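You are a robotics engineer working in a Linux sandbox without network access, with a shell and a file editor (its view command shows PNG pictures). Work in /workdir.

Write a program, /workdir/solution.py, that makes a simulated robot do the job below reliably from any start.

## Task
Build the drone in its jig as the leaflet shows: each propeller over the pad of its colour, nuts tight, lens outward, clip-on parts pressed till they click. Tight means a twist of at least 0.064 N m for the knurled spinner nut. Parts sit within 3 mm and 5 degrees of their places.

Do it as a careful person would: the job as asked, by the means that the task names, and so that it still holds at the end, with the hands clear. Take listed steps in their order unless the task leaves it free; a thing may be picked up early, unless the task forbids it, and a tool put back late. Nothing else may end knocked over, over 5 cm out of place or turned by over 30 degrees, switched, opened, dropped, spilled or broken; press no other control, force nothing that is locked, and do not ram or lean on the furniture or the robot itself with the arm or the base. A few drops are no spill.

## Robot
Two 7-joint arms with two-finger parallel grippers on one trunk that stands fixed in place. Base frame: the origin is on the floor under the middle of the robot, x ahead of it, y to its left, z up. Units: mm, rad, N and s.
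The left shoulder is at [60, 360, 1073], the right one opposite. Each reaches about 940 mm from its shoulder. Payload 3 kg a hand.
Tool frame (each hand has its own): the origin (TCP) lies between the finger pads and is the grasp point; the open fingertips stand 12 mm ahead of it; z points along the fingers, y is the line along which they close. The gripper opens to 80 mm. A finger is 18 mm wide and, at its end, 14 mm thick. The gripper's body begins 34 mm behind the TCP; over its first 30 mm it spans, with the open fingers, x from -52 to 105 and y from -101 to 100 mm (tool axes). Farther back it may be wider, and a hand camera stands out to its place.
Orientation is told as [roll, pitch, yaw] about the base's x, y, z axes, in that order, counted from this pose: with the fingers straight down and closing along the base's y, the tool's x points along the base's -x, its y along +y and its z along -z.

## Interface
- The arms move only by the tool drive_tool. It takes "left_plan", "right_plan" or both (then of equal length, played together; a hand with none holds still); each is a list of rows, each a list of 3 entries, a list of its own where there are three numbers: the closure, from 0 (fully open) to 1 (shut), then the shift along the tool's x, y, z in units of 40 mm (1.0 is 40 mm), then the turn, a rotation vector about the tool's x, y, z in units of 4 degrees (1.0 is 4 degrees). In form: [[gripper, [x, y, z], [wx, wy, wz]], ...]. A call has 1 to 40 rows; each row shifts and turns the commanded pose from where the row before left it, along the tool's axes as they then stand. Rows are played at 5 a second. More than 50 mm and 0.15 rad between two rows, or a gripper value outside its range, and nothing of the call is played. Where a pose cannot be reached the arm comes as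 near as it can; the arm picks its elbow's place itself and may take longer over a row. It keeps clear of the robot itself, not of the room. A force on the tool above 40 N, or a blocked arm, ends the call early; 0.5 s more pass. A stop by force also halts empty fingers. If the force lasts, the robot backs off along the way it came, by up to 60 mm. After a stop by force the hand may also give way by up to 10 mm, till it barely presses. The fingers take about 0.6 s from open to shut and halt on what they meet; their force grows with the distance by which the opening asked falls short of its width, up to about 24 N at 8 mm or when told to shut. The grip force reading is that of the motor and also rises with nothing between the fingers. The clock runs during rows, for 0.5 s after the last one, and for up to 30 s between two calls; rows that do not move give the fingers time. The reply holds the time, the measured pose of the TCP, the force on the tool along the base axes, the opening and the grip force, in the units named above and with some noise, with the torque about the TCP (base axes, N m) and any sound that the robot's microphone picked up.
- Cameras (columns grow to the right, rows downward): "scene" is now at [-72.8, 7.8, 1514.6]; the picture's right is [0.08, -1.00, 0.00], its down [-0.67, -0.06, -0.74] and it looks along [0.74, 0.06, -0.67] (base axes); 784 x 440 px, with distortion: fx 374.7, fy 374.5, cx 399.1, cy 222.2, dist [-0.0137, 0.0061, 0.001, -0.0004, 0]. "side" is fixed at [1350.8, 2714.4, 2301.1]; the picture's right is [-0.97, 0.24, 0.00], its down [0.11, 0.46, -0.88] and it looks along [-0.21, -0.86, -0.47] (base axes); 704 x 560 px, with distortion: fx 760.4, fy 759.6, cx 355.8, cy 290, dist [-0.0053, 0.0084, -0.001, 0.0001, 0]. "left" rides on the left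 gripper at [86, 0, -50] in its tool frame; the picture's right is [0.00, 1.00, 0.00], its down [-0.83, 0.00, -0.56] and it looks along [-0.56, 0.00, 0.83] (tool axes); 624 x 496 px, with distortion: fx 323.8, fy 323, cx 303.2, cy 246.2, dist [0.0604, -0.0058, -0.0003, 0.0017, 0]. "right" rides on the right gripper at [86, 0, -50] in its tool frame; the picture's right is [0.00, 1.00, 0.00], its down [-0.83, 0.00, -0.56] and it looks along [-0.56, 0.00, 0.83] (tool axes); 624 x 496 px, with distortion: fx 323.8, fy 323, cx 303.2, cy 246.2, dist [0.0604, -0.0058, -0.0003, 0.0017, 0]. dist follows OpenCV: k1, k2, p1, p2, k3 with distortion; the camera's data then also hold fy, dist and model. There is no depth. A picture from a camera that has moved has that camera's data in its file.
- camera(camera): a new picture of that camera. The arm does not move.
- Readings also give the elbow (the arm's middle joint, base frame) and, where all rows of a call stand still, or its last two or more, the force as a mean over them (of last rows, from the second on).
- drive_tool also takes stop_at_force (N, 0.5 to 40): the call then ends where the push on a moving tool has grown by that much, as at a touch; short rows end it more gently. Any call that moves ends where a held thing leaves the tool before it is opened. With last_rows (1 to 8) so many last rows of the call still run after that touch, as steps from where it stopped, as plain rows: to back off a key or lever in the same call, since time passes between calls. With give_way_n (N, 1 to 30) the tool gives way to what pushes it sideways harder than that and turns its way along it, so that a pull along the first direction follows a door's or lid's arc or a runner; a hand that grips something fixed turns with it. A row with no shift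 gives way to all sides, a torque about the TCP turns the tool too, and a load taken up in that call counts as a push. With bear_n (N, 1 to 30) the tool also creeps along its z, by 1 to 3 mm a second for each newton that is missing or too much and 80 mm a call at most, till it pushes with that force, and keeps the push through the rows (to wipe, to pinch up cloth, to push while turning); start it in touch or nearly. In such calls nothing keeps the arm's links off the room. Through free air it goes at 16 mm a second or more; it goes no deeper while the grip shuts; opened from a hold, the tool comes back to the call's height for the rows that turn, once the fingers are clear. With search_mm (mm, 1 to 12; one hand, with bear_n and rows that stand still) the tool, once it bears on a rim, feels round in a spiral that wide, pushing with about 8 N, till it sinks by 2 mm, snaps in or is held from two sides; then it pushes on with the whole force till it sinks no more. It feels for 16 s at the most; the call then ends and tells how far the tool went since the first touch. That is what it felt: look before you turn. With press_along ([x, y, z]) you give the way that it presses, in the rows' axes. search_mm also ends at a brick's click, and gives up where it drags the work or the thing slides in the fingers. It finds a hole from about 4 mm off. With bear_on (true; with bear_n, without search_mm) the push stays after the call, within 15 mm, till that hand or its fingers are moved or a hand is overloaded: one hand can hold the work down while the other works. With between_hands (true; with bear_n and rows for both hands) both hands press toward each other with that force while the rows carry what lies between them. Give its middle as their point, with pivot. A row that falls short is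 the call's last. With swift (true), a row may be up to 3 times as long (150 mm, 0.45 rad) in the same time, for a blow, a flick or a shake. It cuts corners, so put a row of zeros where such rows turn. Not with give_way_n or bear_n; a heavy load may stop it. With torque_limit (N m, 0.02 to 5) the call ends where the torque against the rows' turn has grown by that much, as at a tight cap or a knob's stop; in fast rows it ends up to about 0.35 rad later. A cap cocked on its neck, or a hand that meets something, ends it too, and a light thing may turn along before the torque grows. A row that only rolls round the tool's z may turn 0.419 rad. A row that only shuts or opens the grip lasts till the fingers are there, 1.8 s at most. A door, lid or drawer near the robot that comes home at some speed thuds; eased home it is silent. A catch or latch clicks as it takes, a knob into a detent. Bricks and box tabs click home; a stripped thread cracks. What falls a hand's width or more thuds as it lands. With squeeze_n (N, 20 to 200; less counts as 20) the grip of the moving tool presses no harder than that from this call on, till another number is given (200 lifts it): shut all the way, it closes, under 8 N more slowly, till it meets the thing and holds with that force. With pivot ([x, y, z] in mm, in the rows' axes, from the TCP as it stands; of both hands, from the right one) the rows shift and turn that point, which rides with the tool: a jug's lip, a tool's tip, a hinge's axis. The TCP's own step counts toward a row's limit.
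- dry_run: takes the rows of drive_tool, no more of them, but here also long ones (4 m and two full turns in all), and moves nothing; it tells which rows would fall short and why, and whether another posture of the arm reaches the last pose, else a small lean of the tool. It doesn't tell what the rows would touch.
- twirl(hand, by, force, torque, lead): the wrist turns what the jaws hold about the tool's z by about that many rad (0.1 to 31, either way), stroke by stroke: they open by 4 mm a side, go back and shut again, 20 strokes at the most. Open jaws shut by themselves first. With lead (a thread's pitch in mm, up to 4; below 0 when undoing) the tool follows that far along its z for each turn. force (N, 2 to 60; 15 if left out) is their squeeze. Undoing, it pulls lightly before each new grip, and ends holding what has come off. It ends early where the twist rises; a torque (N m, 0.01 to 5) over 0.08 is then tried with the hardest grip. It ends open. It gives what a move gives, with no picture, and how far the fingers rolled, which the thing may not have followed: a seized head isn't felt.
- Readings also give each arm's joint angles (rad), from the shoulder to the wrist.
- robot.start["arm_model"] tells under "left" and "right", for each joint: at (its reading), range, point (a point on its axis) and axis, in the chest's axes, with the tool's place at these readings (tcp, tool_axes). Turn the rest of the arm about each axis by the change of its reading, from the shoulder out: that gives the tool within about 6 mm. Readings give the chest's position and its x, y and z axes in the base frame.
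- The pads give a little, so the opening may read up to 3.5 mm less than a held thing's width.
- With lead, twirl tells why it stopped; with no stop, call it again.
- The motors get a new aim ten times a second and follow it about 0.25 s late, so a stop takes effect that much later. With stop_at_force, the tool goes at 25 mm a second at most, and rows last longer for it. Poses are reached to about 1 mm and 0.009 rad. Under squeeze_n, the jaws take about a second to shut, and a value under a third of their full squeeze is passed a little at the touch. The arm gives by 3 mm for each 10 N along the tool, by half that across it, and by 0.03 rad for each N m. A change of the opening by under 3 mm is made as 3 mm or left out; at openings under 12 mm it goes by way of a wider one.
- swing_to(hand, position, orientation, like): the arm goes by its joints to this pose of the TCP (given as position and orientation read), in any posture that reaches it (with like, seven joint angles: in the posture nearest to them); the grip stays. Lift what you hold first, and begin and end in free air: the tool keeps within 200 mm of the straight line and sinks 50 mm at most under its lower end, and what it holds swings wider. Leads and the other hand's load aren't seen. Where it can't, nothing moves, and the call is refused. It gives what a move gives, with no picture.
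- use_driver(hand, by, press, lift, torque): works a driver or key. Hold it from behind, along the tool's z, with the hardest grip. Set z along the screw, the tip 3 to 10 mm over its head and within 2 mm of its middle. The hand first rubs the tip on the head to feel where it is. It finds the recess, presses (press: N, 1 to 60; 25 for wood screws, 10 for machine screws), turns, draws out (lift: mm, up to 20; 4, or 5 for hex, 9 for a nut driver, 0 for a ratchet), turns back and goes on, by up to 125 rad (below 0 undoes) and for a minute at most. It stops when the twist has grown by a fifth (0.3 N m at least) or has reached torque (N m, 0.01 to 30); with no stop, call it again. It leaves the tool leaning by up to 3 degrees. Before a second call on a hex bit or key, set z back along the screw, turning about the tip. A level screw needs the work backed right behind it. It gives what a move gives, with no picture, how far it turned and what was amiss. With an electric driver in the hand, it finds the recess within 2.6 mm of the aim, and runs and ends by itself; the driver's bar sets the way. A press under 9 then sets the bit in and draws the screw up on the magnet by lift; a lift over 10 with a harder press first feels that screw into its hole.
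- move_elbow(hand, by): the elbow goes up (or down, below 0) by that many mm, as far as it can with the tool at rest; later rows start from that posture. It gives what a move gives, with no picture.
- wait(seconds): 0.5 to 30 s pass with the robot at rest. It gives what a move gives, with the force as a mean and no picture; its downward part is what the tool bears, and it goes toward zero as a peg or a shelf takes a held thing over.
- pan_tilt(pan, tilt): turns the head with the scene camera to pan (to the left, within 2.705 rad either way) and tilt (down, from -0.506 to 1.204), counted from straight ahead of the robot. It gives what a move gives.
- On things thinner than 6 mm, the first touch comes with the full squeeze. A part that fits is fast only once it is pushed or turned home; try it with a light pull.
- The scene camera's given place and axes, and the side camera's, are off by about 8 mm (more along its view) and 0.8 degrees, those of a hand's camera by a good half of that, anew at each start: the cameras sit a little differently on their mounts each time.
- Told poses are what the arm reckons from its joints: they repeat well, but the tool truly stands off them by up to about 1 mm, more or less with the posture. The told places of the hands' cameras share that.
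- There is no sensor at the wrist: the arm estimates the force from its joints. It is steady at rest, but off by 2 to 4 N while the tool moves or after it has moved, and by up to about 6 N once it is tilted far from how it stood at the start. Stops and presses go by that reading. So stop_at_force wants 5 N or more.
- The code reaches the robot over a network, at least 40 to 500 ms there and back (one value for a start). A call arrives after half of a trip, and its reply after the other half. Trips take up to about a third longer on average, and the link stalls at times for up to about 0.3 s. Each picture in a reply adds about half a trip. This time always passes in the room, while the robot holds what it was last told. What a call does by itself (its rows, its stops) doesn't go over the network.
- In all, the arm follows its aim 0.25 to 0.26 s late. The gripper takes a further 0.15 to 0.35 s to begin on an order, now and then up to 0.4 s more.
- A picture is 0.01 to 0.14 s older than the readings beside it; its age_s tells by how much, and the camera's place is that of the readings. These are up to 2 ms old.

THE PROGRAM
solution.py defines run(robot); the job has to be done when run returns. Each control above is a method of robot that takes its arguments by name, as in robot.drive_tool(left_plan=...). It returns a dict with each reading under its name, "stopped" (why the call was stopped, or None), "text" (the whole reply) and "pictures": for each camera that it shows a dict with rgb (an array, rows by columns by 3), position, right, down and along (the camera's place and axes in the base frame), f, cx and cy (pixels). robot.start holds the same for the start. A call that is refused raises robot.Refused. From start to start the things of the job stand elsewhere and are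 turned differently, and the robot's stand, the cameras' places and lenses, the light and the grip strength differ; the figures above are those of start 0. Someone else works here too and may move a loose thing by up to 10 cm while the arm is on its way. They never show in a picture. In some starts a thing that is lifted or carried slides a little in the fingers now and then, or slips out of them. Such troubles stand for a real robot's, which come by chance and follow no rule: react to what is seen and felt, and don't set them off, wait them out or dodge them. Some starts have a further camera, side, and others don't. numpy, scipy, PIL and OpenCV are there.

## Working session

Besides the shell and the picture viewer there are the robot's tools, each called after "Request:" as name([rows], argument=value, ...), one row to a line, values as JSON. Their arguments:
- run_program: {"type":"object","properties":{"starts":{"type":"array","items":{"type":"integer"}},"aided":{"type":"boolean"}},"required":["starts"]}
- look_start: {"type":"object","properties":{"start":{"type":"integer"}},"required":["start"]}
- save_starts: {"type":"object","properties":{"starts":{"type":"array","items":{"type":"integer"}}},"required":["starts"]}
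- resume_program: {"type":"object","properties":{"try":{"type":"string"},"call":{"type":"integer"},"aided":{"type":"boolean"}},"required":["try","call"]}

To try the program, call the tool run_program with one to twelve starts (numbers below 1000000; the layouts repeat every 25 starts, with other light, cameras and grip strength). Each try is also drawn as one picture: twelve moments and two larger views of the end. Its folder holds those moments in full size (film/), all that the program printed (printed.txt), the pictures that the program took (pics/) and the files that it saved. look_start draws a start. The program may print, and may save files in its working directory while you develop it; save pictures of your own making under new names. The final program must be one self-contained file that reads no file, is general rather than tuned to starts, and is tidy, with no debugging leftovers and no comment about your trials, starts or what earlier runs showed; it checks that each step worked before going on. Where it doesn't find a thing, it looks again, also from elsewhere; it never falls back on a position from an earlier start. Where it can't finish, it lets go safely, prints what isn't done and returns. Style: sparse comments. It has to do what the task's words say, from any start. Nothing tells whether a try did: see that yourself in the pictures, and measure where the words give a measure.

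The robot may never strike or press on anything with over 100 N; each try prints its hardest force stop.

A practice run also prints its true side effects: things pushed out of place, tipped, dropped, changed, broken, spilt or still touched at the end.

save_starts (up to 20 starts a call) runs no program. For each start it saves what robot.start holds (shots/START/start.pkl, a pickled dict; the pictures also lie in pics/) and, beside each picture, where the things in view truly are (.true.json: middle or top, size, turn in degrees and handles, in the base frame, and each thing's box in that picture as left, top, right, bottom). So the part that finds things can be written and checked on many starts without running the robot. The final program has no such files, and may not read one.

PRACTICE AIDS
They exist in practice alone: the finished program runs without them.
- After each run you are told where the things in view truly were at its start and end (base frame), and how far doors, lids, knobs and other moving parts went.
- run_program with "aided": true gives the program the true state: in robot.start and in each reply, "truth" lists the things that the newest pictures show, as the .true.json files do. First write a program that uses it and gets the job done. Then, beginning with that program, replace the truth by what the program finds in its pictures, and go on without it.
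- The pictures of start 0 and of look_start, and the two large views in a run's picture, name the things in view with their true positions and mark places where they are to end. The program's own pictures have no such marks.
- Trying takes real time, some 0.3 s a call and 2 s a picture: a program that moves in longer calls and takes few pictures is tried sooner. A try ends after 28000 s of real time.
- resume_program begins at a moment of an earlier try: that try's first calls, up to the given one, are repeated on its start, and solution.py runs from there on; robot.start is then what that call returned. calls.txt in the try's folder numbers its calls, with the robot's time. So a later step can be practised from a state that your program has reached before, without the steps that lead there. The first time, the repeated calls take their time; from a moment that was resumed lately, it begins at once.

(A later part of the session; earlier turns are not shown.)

```bash
cd /workdir && wc -l src/*.py && cat src/a_head.py src/b_models.py
```

```text
  205 src/a_head.py
  163 src/b_models.py
  283 src/c_vision.py
  164 src/d_arm.py
  164 src/e_plan.py
  979 total
"""Builds the drone in its jig as the leaflet shows.

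Things are found by fitting their known shapes to the hand cameras' pictures. The far half of the
jig is out of reach of an upright hand, so parts are taken and set with the hand leaning outward.
Units: mm, N, s, and degrees unless a name says otherwise.
"""
import copy
import itertools
from dataclasses import dataclass

import cv2
import numpy as np
from scipy.spatial.distance import cdist
from scipy.spatial.transform import Rotation

X, Y, Z = np.eye(3)


# ---------------------------------------------------------------- poses (4 x 4 matrices)

def rigid(position=(0, 0, 0), axes=np.eye(3)):
    pose = np.eye(4)
    pose[:3, :3], pose[:3, 3] = axes, position
    return pose


def shift(x=0.0, y=0.0, z=0.0):
    return rigid((x, y, z))


def turn(x=0.0, y=0.0, z=0.0):
    return rigid(axes=Rotation.from_rotvec([x, y, z], degrees=True).as_matrix())


def raised(pose, height):
    return shift(z=height) @ pose


def levelled(pose):
    return shift(*pose[:3, 3]) @ turn(z=yaw_of(pose))


def nudge(six):
    return shift(*six[:3]) @ turn(*six[3:])


def nudge_about(pose, six):
    """The pose shifted along, and turned in place about, the base's axes."""
    return rigid(pose[:3, 3] + six[:3], turn(*six[3:])[:3, :3] @ pose[:3, :3])


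def inv(pose):
    return rigid(-pose[:3, :3].T @ pose[:3, 3], pose[:3, :3].T)


def apply(pose, points):
    return np.asarray(points) @ pose[:3, :3].T + pose[:3, 3]


def unit(v):
    return v / np.maximum(np.linalg.norm(v, axis=-1, keepdims=True), 1e-9)


def dot(a, b):
    return (a * b).sum(-1)


def wrap(angle, period=360.0):
    return (angle + period / 2) % period - period / 2


def yaw_of(pose):
    return np.degrees(np.arctan2(pose[1, 0] - pose[0, 1], pose[0, 0] + pose[1, 1]))


def tilt_of(pose):
    return np.degrees(np.arccos(np.clip(pose[2, 2], -1, 1)))


def turn_between(a, b):
    return Rotation.from_matrix(a[:3, :3].T @ b[:3, :3]).as_rotvec(degrees=True)


def distance(a, b):
    return np.linalg.norm(a[:3, 3] - b[:3, 3])


# ---------------------------------------------------------------- shapes

def loft(colour, outlines, heights, pose=np.eye(4)):
    """A convex solid through outlines at these heights."""
    return colour, [apply(pose, np.c_[ring, np.full(len(ring), z)]) for ring, z in zip(outlines, heights)]


def prism(colour, outline, z0, z1, pose=np.eye(4)):
    return loft(colour, [outline, outline], [z0, z1], pose)


def rectangle(x0, x1, y0, y1):
    return np.array([[x0, y0], [x1, y0], [x1, y1], [x0, y1]], float)


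def box(colour, length, width, z0, z1, at=(0, 0), pose=np.eye(4)):
    return prism(colour, rectangle(-length / 2, length / 2, -width / 2, width / 2) + at, z0, z1, pose)


def turned(colour, profile, at=(0, 0), pose=np.eye(4)):
    """A round solid from its (radius, height) pairs."""
    radii, heights = np.transpose(profile)
    angles = np.linspace(0, 2 * np.pi, 20 if radii.max() > 4 else 12, endpoint=False)
    return loft(colour, [r * np.c_[np.cos(angles), np.sin(angles)] + at for r in radii], heights, pose)


def rod(colour, radius, z0, z1, at=(0, 0), pose=np.eye(4)):
    return turned(colour, [(radius, z0), (radius, z1)], at, pose)


class Shape:
    """Convex solids, with points along their edges and spots on the faces that have the key colour."""

    def __init__(self, solids, key="", spacing=1.5):
        self.colours = np.array([colour for colour, _ in solids])
        self.corners = np.vstack([np.vstack(rings) for _, rings in solids])
        normals, offsets, edges, spots, self.solids, self.hulls = [], [], [], [], [], []
        first = 0
        for index, (colour, rings) in enumerate(solids):
            n, bands, base = len(rings[0]), len(rings) - 1, len(normals)
            middle = np.vstack(rings).mean(0)
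            sides = [np.array([a[i - 1], a[i], b[i], b[i - 1]]) for a, b in zip(rings, rings[1:]) for i in range(n)]
            for face in sides + [rings[0], rings[-1]]:
                centre = face.mean(0)
                area = np.cross(face - centre, np.roll(face, -1, 0) - centre).sum(0)
                normal = unit(area) * np.sign(area @ (centre - middle))
                if colour == key:
                    spots += [(*p, np.linalg.norm(area) / len(face)) for p in (face + centre) / 2]
                normals.append(normal)
                offsets.append(normal @ centre)
            for k in range(bands + 1):
                for i in range(n):
                    corner, side = first + k * n, base + k * n
                    below = side - n + i if k else base + bands * n
                    above = side + i if k < bands else base + bands * n + 1
                    edges.append((corner + (i - 1) % n, corner + i, below, above, index))
                    if k < bands:
                        edges.append((corner + i, corner + n + i, side + i, side + (i + 1) % n, index))
            radius = np.linalg.norm(np.vstack(rings) - middle, axis=1).max()
            self.solids.append((slice(base, len(normals)), middle, radius))
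            self.hulls.append(np.vstack(rings))
            first += (bands + 1) * n
        self.normals, self.offsets = np.array(normals), np.array(offsets)
        self.middle = (self.corners.min(0) + self.corners.max(0)) / 2
        self.radius = np.linalg.norm(self.corners - self.middle, axis=1).max()
        spots = np.reshape(spots, (-1, 4))
        covered = np.cumsum(spots[:, 3])
        self.key = key
        self.key_spots = spots[np.searchsorted(covered, np.linspace(0.01, 0.99, 48) * covered[-1]), :3] if key else spots[:, :3]
        edges = np.array(edges)
        length = np.linalg.norm(self.corners[edges[:, 1]] - self.corners[edges[:, 0]], axis=1)
        counts = np.maximum(np.round(length / spacing), length > 0.5).astype(int)
        self.edges = np.repeat(edges, counts, axis=0)
        self.along = np.concatenate([(np.arange(n) + 0.5) / max(n, 1) for n in counts])[:, None]
        start, end = self.corners[self.edges[:, 0]], self.corners[self.edges[:, 1]]
        self.points, self.tangents = start + self.along * (end - start), unit(end - start)

    def cast(self, eye, rays):
        """Distance along each ray to the first solid, and that solid's colour."""
        depth, colour = np.full(len(rays), np.inf), np.full(len(rays), "", dtype=self.colours.dtype)
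        gaps = self.offsets - self.normals @ eye
        for (faces, middle, radius), own in zip(self.solids, self.colours):
            to = middle - eye
            near = np.flatnonzero(to @ to - (rays @ to) ** 2 < radius ** 2)
            if len(near):
                slope = rays[near] @ self.normals[faces].T
                t = gaps[faces] / np.where(abs(slope) < 1e-9, 1e-9, slope)
                enter = np.where(slope < 0, t, 0).max(1)
                hit = (enter < np.where(slope >= 0, t, np.inf).min(1)) & (enter < depth[near])
                depth[near[hit]], colour[near[hit]] = enter[hit], own
        return depth, colour

    def outline(self, eye, others=()):
        """Indices of the edge points that show from eye, and how many would without the other bodies."""
        front = self.normals @ eye > self.offsets
        a, b = self.edges[:, 2], self.edges[:, 3]
        rim = front[a] != front[b]
        crease = front[a] & front[b] & ((self.normals[a] * self.normals[b]).sum(1) < 0.6)
        index = np.flatnonzero(rim | crease)
        sight = self.points[index] - eye
        outward = unit(np.cross(sight, self.tangents[index]))
        outward *= np.sign(((self.normals[a] + self.normals[b])[index] * outward).sum(1))[:, None]
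        rays, own = unit(sight + 0.4 * outward * rim[index, None]), np.linalg.norm(sight, axis=1)
        depth, colour = self.cast(eye, rays)
        seam = rim[index] & (colour == self.colours[self.edges[index, 4]]) & (depth < own + 2)
        bare = (depth > own - 1.2) & ~seam
        return index[bare & (cast_all(others, eye, rays) > own - 1.2)], bare.sum()


def cast_all(bodies, eye, rays):
    """Distance along each ray to the first of the bodies, which are (shape, pose) pairs."""
    depth = np.full(len(rays), np.inf)
    for shape, pose in bodies:
        to = apply(pose, shape.middle) - eye
        near = np.flatnonzero(to @ to - (rays @ to) ** 2 < shape.radius ** 2)
        if len(near):
            depth[near] = np.minimum(depth[near], shape.cast(apply(inv(pose), eye), rays[near] @ pose[:3, :3])[0])
    return depth


# ---------------------------------------------------------------- the kit (z up from each part's foot)

PADS = {"far left": ((84.6, 94.6), "teal"), "far right": ((84.6, -94.6), "orange"),
        "near right": ((-84.6, -94.6), "teal"), "near left": ((-84.6, 94.6), "orange")}
STACK_X, CAMERA_X, BATTERY_X, ANTENNA_X, POST_PITCH = -15.9, -65.7, 49.8, 96.7, 15.2
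TABLE, MAT, JIG_TOP = -37.0, -34.0, -32.0
LEAFLET_WIDTH, LEAFLET_LEAN = 412, turn(y=25)
NUT_RISE, NUT_LEAD = 4.7, 0.8


def walls(length, width, thickness, height, x):
    return ([box("grey", thickness, width, 0, height, (x + s * (length - thickness) / 2, 0)) for s in (1, -1)]
            + [box("grey", length, thickness, 0, height, (x, s * (width - thickness) / 2)) for s in (1, -1)])


def bore(radius, z, at=(0, 0)):
    return rod("hole", radius, z, z + 0.05, at)


def frame_shape():
    """The drone's frame: z = 0 is the top of its plate, the nose points along -x."""
    solids = [prism("black", rectangle(-81.5, 105.3, -26.75, 26.75), -3.5, 0), rod("brass", 3, 0, 7.9, (ANTENNA_X, 0))]
    for (x, y), colour in PADS.values():
        outward = turn(z=np.degrees(np.arctan2(y, x)))
        solids += [prism("black", rectangle(32, np.hypot(x, y) - 16.5, -6.85, 6.85), -4.1, -0.4, outward),
                   rod(colour, 17.4, -5.2, 0.2, (x, y)),
                   turned("steel", [(2.4, 0.2), (2.4, 33.6), (1.5, 36.2)], (x, y)),
                   rod("brass", 1.45, 0, 22.5, (STACK_X + POST_PITCH * np.sign(x), POST_PITCH * np.sign(y)))]
    return Shape(solids + walls(67.9, 41, 2.6, 8.4, BATTERY_X) + walls(26, 26, 2.8, 5.5, CAMERA_X), spacing=2)


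def jig_shape():
    cups = [box("white", 20, 20, JIG_TOP, -16, at) for at in itertools.product((55, -55), (62, -62))]
    tabs = [box("steel", 23, 22, TABLE, -28, (0, y)) for y in (100, -100)]
    return Shape([box("white", 158, 178, TABLE, JIG_TOP)] + cups + tabs, spacing=20)


def board_shape(colour):
    solids = [box(colour, 37.9, 37.9, 3.3, 4.8), box("black", 10.2, 10.2, 4.8, 5.6)]
    for side in range(4):
        corner = apply(turn(z=90 * side), (POST_PITCH, POST_PITCH, 0))[:2]
        solids += [rod("grommet", 4.1, 0, 7.8, corner), bore(1.75, 7.8, corner),
                   box("white", 4.1, 14, 4.8, 7.1, (16.9, 0), turn(z=90 * side))]
    return Shape(solids, colour)


def camera_shape():
    lens = rod("black", 5.8, 9.2, 18.5, pose=shift(z=13.4) @ turn(y=-90))
    return Shape([box("blue", 18.4, 18.4, 0, 20.5), lens], "blue")


def canopy_shape():
    foot = rectangle(-23.6, 23.6, -23.6, 23.6)
    return Shape([loft("white", [foot, foot, 0.71 * foot], [0, 24.5, 33]), rod("black", 2.9, 33, 37.5)], "white")


def battery_shape():
    bands = [box("black", 8.7, 33.3, 27, 27.05, (x, 0)) for x in (25.5, -25.5)]
    return Shape([box("yellow", 59.7, 33.3, 0, 27), bore(6.3, 27)] + bands, "yellow")


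def propeller_shape(colour, hand):
    stations = [(6, 3.6, 2.85), (18, 7.6, 3.4), (36, 8.6, 2.6), (54.6, 6.1, 1.35), (63.3, 2.0, 0.45)]
    rings = [np.array([(x * half, y, 5.2 - hand * x * rise + z) for x, z in rectangle(-1, 1, -0.4, 0.4)])
             for y, half, rise in stations]
    blades = [(colour, [apply(side, inner), apply(side, outer)])
              for side in (turn(), turn(z=180)) for inner, outer in zip(rings, rings[1:])]
    return Shape([rod(colour, 7, 0, 9.5), bore(2.9, 9.5)] + blades, colour)


def nut_shape():
    cone = turned("steel", [(7.75, 12.1), (6.85, 15), (5.1, 18), (2.1, 21)])
    return Shape([rod("steel", 7.85, 0, 12.1), cone], "steel", 1.2)


def finger_shape(opening):
    tip = np.array([(8.65, -5.2), (8.65, 9.7), (6, 12), (-6, 12), (-8.65, 9.7), (-8.65, -5.2)])
    sideways = np.eye(4)[[0, 2, 1, 3]]
    solids = []
    for side in (1, -1):
        pose = np.diag([1, side, 1, 1]) @ shift(y=opening / 2)
        solids += [prism("pad", tip, 0, 9.35, pose @ sideways), prism("white", tip, 9.35, 14.1, pose @ sideways),
                   loft("white", [rectangle(-9.5, 9.5, 18.5, 27), rectangle(-8.65, 8.65, 8.1, 15.4)], [-23, -5.2], pose),
                   prism("white", rectangle(-10.5, 10.5, 12, 28), -38, -23, pose)]
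    return Shape(solids)


ROUND = tuple(range(0, 360, 10))


@dataclass
class Grip:
    """A way to hold a part: floors are heights of the fingers' lowest corner over its foot, sides are the
    directions that the hand may lean toward, and backs move the fingers against that direction."""
    width: float
    opening: float
    floors: tuple
    sides: tuple = ROUND
    backs: tuple = (0,)
    cost: float = 0


@dataclass
class Part:
    """period: the turn after which it looks the same (0 if round); pin: its foot's height over the mat."""
    shape: Shape
    period: float
    grips: list
    clicks: bool = False
    pin: float = 0

    @property
    def height(self):
        return self.shape.corners[:, 2].max()


FRAME, JIG, PIN = frame_shape(), jig_shape(), Shape([rod("steel", 5, 0, 16)])
LEAFLET = Shape([box("white", 4, LEAFLET_WIDTH + 20, 0, 295, pose=LEAFLET_LEAN)], spacing=20)
SQUARE, LENGTHWISE = (0, 90, 180, 270), (0, 180)
BOARD_GRIPS = [Grip(38, 52, (2,), SQUARE)]
HUB_GRIPS = [Grip(14, 32, (2,), (90, 270)), Grip(14, 44, (2,), (68, 112, 248, 292), cost=2),
             Grip(14, 54, (2,), (45, 135, 225, 315), cost=4)]
PARTS = {
    "power board": Part(board_shape("purple"), 90, BOARD_GRIPS),
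    "flight board": Part(board_shape("green"), 90, BOARD_GRIPS),
    "nose camera": Part(camera_shape(), 360, [Grip(18.5, 36, (8.5,), LENGTHWISE)], clicks=True),
    "canopy": Part(canopy_shape(), 90, [Grip(47, 60, (10, 14), SQUARE), Grip(5.8, 24, (33.5,), cost=8)], clicks=True),
    "battery": Part(battery_shape(), 180, [Grip(33.5, 48, (11, 15, 19), LENGTHWISE, (0, 10, 20))], clicks=True),
    "motor": Part(Shape([rod("black", 13.5, 0, 4), rod("red", 13.65, 4, 18.8), bore(2.75, 18.8)], "red"), 0,
                  [Grip(27.3, 42, (4, 9))]),
    "orange propeller": Part(propeller_shape("orange", 1), 180, HUB_GRIPS, pin=7.8),
    "teal propeller": Part(propeller_shape("teal", -1), 180, HUB_GRIPS, pin=7.8),
    "nut": Part(nut_shape(), 0, [Grip(15.7, 28, (2.5,))]),
    "puck": Part(Shape([rod("black", 12.9, 0, 11.8)], "black"), 0, [Grip(25.8, 40, (2.5,))], clicks=True),
    "antenna": Part(Shape([rod("brass", 5.9, 0, 11.8), rod("black", 2.4, 11.8, 49.8), rod("red", 7.9, 49.8, 63)], "red"),
                    0, [Grip(15.8, 32, (46,))], clicks=True),
}


@dataclass(eq=False)
class Step:
    """seat: the part's place in the frame's axes; entry: how far over it the part meets its guides."""
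    name: str
    kind: str
    seat: np.ndarray
    entry: float
    spins: bool = False


STEPS = [
    Step("power board", "power board", shift(STACK_X), 22.5),
    Step("flight board", "flight board", shift(STACK_X, 0, 8), 14.5),
    Step("nose camera", "nose camera", shift(CAMERA_X), 5.5),
    Step("canopy", "canopy", shift(STACK_X), 23),
    Step("battery", "battery", shift(BATTERY_X), 8.4),
    *(Step(f"{pad} motor", "motor", shift(*at, 0.2), 36, True) for pad, (at, _) in PADS.items()),
    *(Step(f"{pad} propeller", f"{colour} propeller", shift(*at, 19), 17.2, True) for pad, (at, colour) in PADS.items()),
    *(Step(f"{pad} nut", "nut", shift(*at, 28.5), 7.7, True) for pad, (at, _) in PADS.items()),
    Step("antenna", "antenna", shift(ANTENNA_X), 7.9, True),
    Step("puck", "puck", shift(STACK_X, 0, 33), 4.5, True),
]
```

```bash
cd /workdir && cat src/c_vision.py
```

```text
# ---------------------------------------------------------------- pictures

TOLD_CAMERA = rigid((86, 0, -50), np.array([[0, -0.8274, -0.5617], [1, 0, 0], [0, -0.5617, 0.8274]]))

# hue, how far it may be off, range of saturation, range of brightness
COLOURS = {"orange": (26, 14, 0.42, 2, 0.25, 2), "teal": (185, 17, 0.42, 2, 0.2, 2), "yellow": (52, 14, 0.38, 2, 0.35, 2),
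           "red": (0, 16, 0.45, 2, 0.12, 2), "blue": (220, 20, 0.42, 2, 0.15, 2), "purple": (268, 32, 0.16, 2, 0.15, 2),
           "green": (105, 45, 0.22, 2, 0.12, 2), "white": (0, 999, -1, 0.22, 0.55, 2), "black": (0, 999, -1, 0.45, -1, 0.36),
           "steel": (0, 999, -1, 0.26, 0.2, 2)}


class View:
    """A hand camera's picture, with the tool's pose and the opening it was taken at."""

    def __init__(self, picture, opening, mount):
        axes = Rotation.from_matrix(np.array([picture[k] for k in ("right", "down", "along")]).T).as_matrix()
        self.tool = rigid(picture["position"], axes) @ inv(TOLD_CAMERA)
        self.camera = self.tool @ mount
        self.fingers = finger_shape(opening), self.tool
        self.focal = np.array([picture["f"], picture.get("fy", picture["f"])])
        self.centre = np.array([picture["cx"], picture["cy"]])
        self.dist = np.array(picture.get("dist", np.zeros(5)), float)
        self.rgb = picture["rgb"][:, :, :3].astype(np.float32)
        self.size = np.array(self.rgb.shape[1::-1])
        self.smooth = cv2.GaussianBlur(self.rgb, (0, 0), 0.6)
        self.maps = {}

    def remounted(self, mount):
        view = copy.copy(self)
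        view.camera = self.tool @ mount
        return view

    def structure(self, blur):
        """Products of the colour gradients (xx, xy, yy) at each pixel."""
        if blur not in self.maps:
            gy, gx = np.gradient(cv2.GaussianBlur(self.rgb, (0, 0), blur) * blur, axis=(0, 1))
            self.maps[blur] = np.dstack([(a * b).sum(2) for a, b in ((gx, gx), (gx, gy), (gy, gy))])
        return self.maps[blur]

    def likeness(self, colour):
        if colour not in self.maps:
            hue, off, s0, s1, v0, v1 = COLOURS[colour]
            h, s, v = cv2.split(cv2.cvtColor(self.smooth / 255, cv2.COLOR_RGB2HSV))
            margins = (off - abs(wrap(h - hue))) / 10, np.minimum(s - s0, s1 - s) / 0.12, np.minimum(v - v0, v1 - v) / 0.12
            self.maps[colour] = np.prod(np.clip(0.5 + np.array(margins), 0, 1), axis=0)
        return self.maps[colour]

    def project(self, points):
        local = apply(inv(self.camera), points)
        x, y = (np.clip(local[..., i] / np.maximum(local[..., 2], 1.0), -1.6, 1.6) for i in (0, 1))
        k1, k2, p1, p2, k3 = self.dist
        r2 = x * x + y * y
        radial = 1 + r2 * (k1 + r2 * (k2 + r2 * k3))
        bent = np.stack([x * radial + 2 * p1 * x * y + p2 * (r2 + 2 * x * x),
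                         y * radial + p1 * (r2 + 2 * y * y) + 2 * p2 * x * y], -1)
        return bent * self.focal + self.centre

    def rays(self, pixels):
        flat = cv2.undistortPoints(((pixels - self.centre) / self.focal)[:, None], np.eye(3), self.dist)[:, 0]
        return unit(np.c_[flat, np.ones(len(flat))]) @ self.camera[:3, :3].T

    def shows(self, pixels, margin=3):
        return ((pixels > margin) & (pixels < self.size - 1 - margin)).all(-1)

    def sees(self, points, others):
        """Which points lie in the picture with nothing in front of them."""
        sight = points - self.camera[:3, 3]
        free = cast_all([*others, self.fingers], self.camera[:3, 3], unit(sight)) > np.linalg.norm(sight, axis=1) - 0.3
        return free & self.shows(self.project(points))

    def outline(self, shape, pose, others, margin=3):
        """The shape's edge points that show, their directions, and the share of them that nothing hides."""
        back = inv(pose)
        index, whole = shape.outline(apply(back, self.camera[:3, 3]), [(s, back @ p) for s, p in [*others, self.fingers]])
        index = index[self.shows(self.project(apply(pose, shape.points[index])), margin)]
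        return shape.points[index], shape.tangents[index], len(index) / max(whole, 1)


def sample(image, pixels):
    count = pixels.size // 2
    rows = np.zeros((count // 500 + 1, 500, 2), np.float32)
    rows.reshape(-1, 2)[:count] = pixels.reshape(-1, 2)
    values = cv2.remap(image, rows, None, cv2.INTER_LINEAR, borderMode=cv2.BORDER_REPLICATE)
    return values.reshape(-1, *image.shape[2:])[:count].reshape(pixels.shape[:-1] + image.shape[2:])


class Match:
    """The picture's edges next to a shape's outline."""

    def __init__(self, view, shape, pose, others, reach):
        self.points, tangents, _ = view.outline(shape, pose, others, reach + 2)
        pixels = view.project(apply(pose, self.points))
        tangent = unit(view.project(apply(pose, self.points + 0.1 * tangents)) - pixels)
        self.normal = tangent[:, ::-1] * [-1, 1]
        self.found, self.weight = pixels, np.zeros(len(pixels))
        if len(pixels) == 0:
            return
        steps = np.arange(-reach - 1, reach + 1.01, 0.5)
        line = pixels[:, None] + steps[None, :, None] * self.normal[:, None]
        profile = sum(sample(view.smooth, line + s * tangent[:, None]) for s in (-1.2, 0, 1.2)) / 3
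        slope = np.linalg.norm(profile[:, 2:] - profile[:, :-2], axis=2)
        low, mid, high = slope[:, :-2], slope[:, 1:-1], slope[:, 2:]
        steps = steps[2:-2]
        merit = np.sqrt(mid) * ((mid >= low) & (mid > high)) * np.exp(-0.7 * (steps / reach) ** 2)
        rows, best = np.arange(len(pixels)), merit.argmax(1)
        low, mid, high = low[rows, best], mid[rows, best], high[rows, best]
        fine = np.clip(0.25 * (high - low) / np.maximum(2 * mid - low - high, 1e-3), -0.25, 0.25)
        self.found = pixels + (steps[best] + fine)[:, None] * self.normal
        self.weight = np.clip((mid - 4) / 14, 0, 1) * (merit[rows, best] > 0)

    def errors(self, view, pose):
        return ((view.project(apply(pose, self.points)) - self.found) * self.normal).sum(1)


def refine(scene, spread, reaches=(4, 3, 2)):
    """Fits the numbers of scene(numbers) -> [(view, shape, pose, other bodies)], each from 0 with the given
    prior spread. Returns them and the share of the outlines that lies on the pictures' edges."""
    spread = np.asarray(spread, float)
    numbers = np.zeros(len(spread))
    for reach in reaches:
        matches = [Match(*sight, reach) for sight in scene(numbers)]
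        weight = np.concatenate([m.weight for m in matches])
        if len(weight) < 12:
            return numbers, 0.0

        def errors(values):
            return np.concatenate([m.errors(view, pose) for m, (view, _, pose, _) in zip(matches, scene(values))])

        error = errors(numbers)
        slopes = np.array([(errors(numbers + 0.01 * e) - error) / 0.01 for e in np.eye(len(spread))]).T
        step = np.zeros(len(spread))
        for scale in np.geomspace(reach / 2, reach / 5, 6):
            w = 0.25 * weight / (1 + ((error + slopes @ step) / scale) ** 2) ** 2
            step = -np.linalg.solve((slopes.T * w) @ slopes + np.diag(spread ** -2),
                                    (slopes.T * w) @ error + numbers / spread ** 2)
        numbers = numbers + step
    return numbers, float(np.mean((abs(errors(numbers)) < 1.0) * (weight > 0.15)))


def grid(*axes):
    return np.stack(np.meshgrid(*axes, indexing="ij"), -1).reshape(-1, len(axes))


def span(half, step):
    count = int(np.ceil(half / step))
    return np.arange(-count, count + 1) * step


def sweep(view, shape, pose, others, offsets, blur=1.0, most=150):
    """How well outline and colour agree with the picture, with the shape shifted by each offset (base axes)."""
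    points, tangents, shown = view.outline(shape, pose, others)
    if len(points) < 8 or shown < 0.15:
        return np.zeros(len(offsets))
    thin = slice(None, None, 1 + len(points) // most)
    points, ahead = apply(pose, points[thin]), apply(pose, points[thin] + 0.1 * tangents[thin])
    tx, ty = unit(view.project(ahead) - view.project(points)).T
    xx, xy, yy = np.moveaxis(sample(view.structure(blur), view.project(points + offsets[:, None])), -1, 0)
    along = xx * tx * tx + 2 * xy * tx * ty + yy * ty * ty
    across = np.sqrt(np.maximum(xx + yy - 3 * along, 0))
    score = (across / (across + 6)).mean(1)
    spots = apply(pose, shape.key_spots)
    spots = spots[view.sees(spots, [*others, (shape, pose)])]
    if len(spots) > 2:
        score *= 0.2 + 0.8 * sample(view.likeness(shape.key), view.project(spots + offsets[:, None])).mean(1)
    return score


def locate(view, shape, poses, others, offsets, spread, blur=1.0):
    """The best of the poses, shifted by the best offset and refined; spread is along and about the base's axes.
    Returns it with its score."""
    scores = np.array([sweep(view, shape, pose, others, offsets, blur) for pose in poses])
    which, where = np.unravel_index(scores.argmax(), scores.shape)
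    rough = shift(*offsets[where]) @ poses[which]
    numbers, share = refine(lambda numbers: [(view, shape, nudge_about(rough, numbers), others)], spread)
    pose = nudge_about(rough, numbers)
    return pose, share * sweep(view, shape, pose, others, np.zeros((1, 3)))[0]


def search(view, shape, rests, places, others):
    """Where the shape shows, lying in one of its rests on one of the places: [(score, pose)], best first."""
    height = np.mean([apply(rest, shape.key_spots)[:, 2].mean() for rest in rests])
    middles = places + height * Z
    tinted = cv2.dilate(view.likeness(shape.key), np.ones((9, 9)))
    edged = cv2.dilate(view.structure(1.6)[..., ::2].sum(2), np.ones((31, 31)))
    pixels = view.project(middles)
    keep = np.flatnonzero(view.shows(pixels) & (sample(tinted, pixels) > 0.5) & (sample(edged, pixels) > 20))
    places = places[keep[view.sees(middles[keep], others)]]
    tiles, seeds = places[:, :2] // 50 @ [1000, 1], []
    for tile in np.unique(tiles):
        own = places[tiles == tile]
        middle = own.mean(0)
        for rest in rests:
            scores = sweep(view, shape, shift(*middle) @ rest, others, own - middle, 1.6, 60)
            seeds.append((scores.max(), shift(*own[scores.argmax()]) @ rest))
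    found = []
    for _, seed in apart([s for s in seeds if s[0] > 0.2], shape, 12)[:8]:
        pose, score = locate(view, shape, [seed], others, grid(span(3, 1), span(3, 1), [0]), [2, 2, 1, 0.1, 0.1, 4])
        found.append((score * min(1, 1.5 * view.outline(shape, pose, others)[2]), pose))
    return apart(found, shape, 12)


def apart(scored, shape, gap):
    """The best of (score, pose) pairs, less those within gap of a better one."""
    kept = []
    for score, pose in sorted(scored, key=lambda pair: -pair[0]):
        if all(np.linalg.norm(apply(pose, shape.middle) - apply(other, shape.middle)) > gap for _, other in kept):
            kept.append((score, pose))
    return kept


def blobs(view, colour):
    """Rays to the largest roundish patches of a colour."""
    _, _, stats, middles = cv2.connectedComponentsWithStats((view.likeness(colour) > 0.5).astype(np.uint8))
    width, height, area = stats[:, 2:].T
    keep = np.flatnonzero((area > 60) & (area > 0.4 * np.maximum(width, height) ** 2) & (width < view.size[0] / 3))
    keep = keep[np.argsort(-area[keep])][:6]
    return view.rays(middles[keep]) if len(keep) else np.zeros((0, 3))


def find_frame(view):
    """The frame's pose from three of its coloured pads, or None."""
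    eye, rays, guesses = view.camera[:3, 3], {colour: blobs(view, colour) for colour in ("orange", "teal")}, []
    for pads in itertools.combinations(PADS.values(), 3):
        model = np.array([complex(*at) for at, _ in pads])
        for three in itertools.product(*(rays[colour][rays[colour][:, 2] < -0.2] for _, colour in pads)):
            seen = np.array([complex(*(ray[:2] / -ray[2])) for ray in three])
            if seen.std() > 0.02:
                factor, origin = np.polyfit(seen, model, 1)
                miss, drop = abs(factor * seen + origin - model).max(), abs(factor)
                foot = -origin / factor * drop
                guesses.append((miss, shift(*eye) @ shift(foot.real, foot.imag, -drop) @ turn(z=-np.angle(factor, True))))
    fits = [locate(view, FRAME, [pose], [], grid(span(4, 2), span(4, 2), span(6, 3)), [3, 3, 5, 0.7, 0.7, 2], 1.6)
            for miss, pose in sorted(guesses, key=lambda pair: pair[0])[:8] if miss < 9]
    pose, score = max(fits, key=lambda pair: pair[1], default=(None, 0))
    return pose if score > 0.25 else None


def find_leaflet(views, frame):
    """The leaflet's pose behind the frame, from its white rim against what lies round it."""
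    half = LEAFLET_WIDTH / 2
    rim = np.array([(y, 0, 0, 1) for y in np.arange(8 - half, half, 16)]
                   + [(s * half, z, -s, 0) for s in (1, -1) for z in np.arange(8, 130, 12)])
    inner, outer = (apply(LEAFLET_LEAN, np.c_[np.zeros(len(rim)), rim[:, :2] + d * rim[:, 2:]]) for d in (5, -6))
    whites = []
    for view in views:
        white = cv2.GaussianBlur(view.rgb.min(2) / 255, (0, 0), 1.5)
        shape, tool = view.fingers
        for corners in np.split(view.project(apply(tool, shape.corners)), 2):
            cv2.fillConvexPoly(white, cv2.convexHull(corners.astype(np.int32)), np.nan)
        white[[0, -1]] = white[:, [0, -1]] = np.nan
        whites.append(white)
    places = apply(frame, grid(np.arange(90, 330, 4), span(320, 8), [TABLE]))
    best = []
    for yaw in yaw_of(frame) + span(24, 2):
        score = 0
        for view, white in zip(views, whites):
            a, b = (sample(white, view.project(places[:, None] + apply(turn(z=yaw), side))) for side in (inner, outer))
            score = score + np.nansum(np.clip(a - b, -0.25, 0.25), axis=1)
        best.append((score.max(), shift(*places[score.argmax()]) @ turn(z=yaw)))
    score, pose = max(best, key=lambda pair: pair[0])
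    return pose if score > 4 else None


def fit_fingers(view):
    """The camera's mount, roughly, from where the fingers show."""
    shape, tool = view.fingers
    bare = view.remounted(TOLD_CAMERA)
    bare.fingers = shape, shift(z=1e4)
    pose, _ = locate(bare, shape, [tool], [], grid(*[span(16, 1.5)] * 3), [2, 2, 2, 0.1, 0.1, 0.1], 2.0)
    return inv(pose) @ bare.camera


def calibrate(views, mount, frame):
    """The camera's mount and the frame's pose that suit all views of the frame and the fingers."""
    def scene(numbers):
        placed = [view.remounted(mount @ nudge(numbers[:6])) for view in views]
        return ([(view, FRAME, nudge_about(frame, numbers[6:]), []) for view in placed]
                + [(view, *view.fingers, []) for view in placed[:2]])

    numbers, share = refine(scene, [3, 3, 3, 0.7, 0.7, 0.7, 5, 5, 5, 0.1, 0.1, 2], (9, 7, 5, 4, 3, 2, 2))
    return mount @ nudge(numbers[:6]), nudge_about(frame, numbers[6:]), share
```

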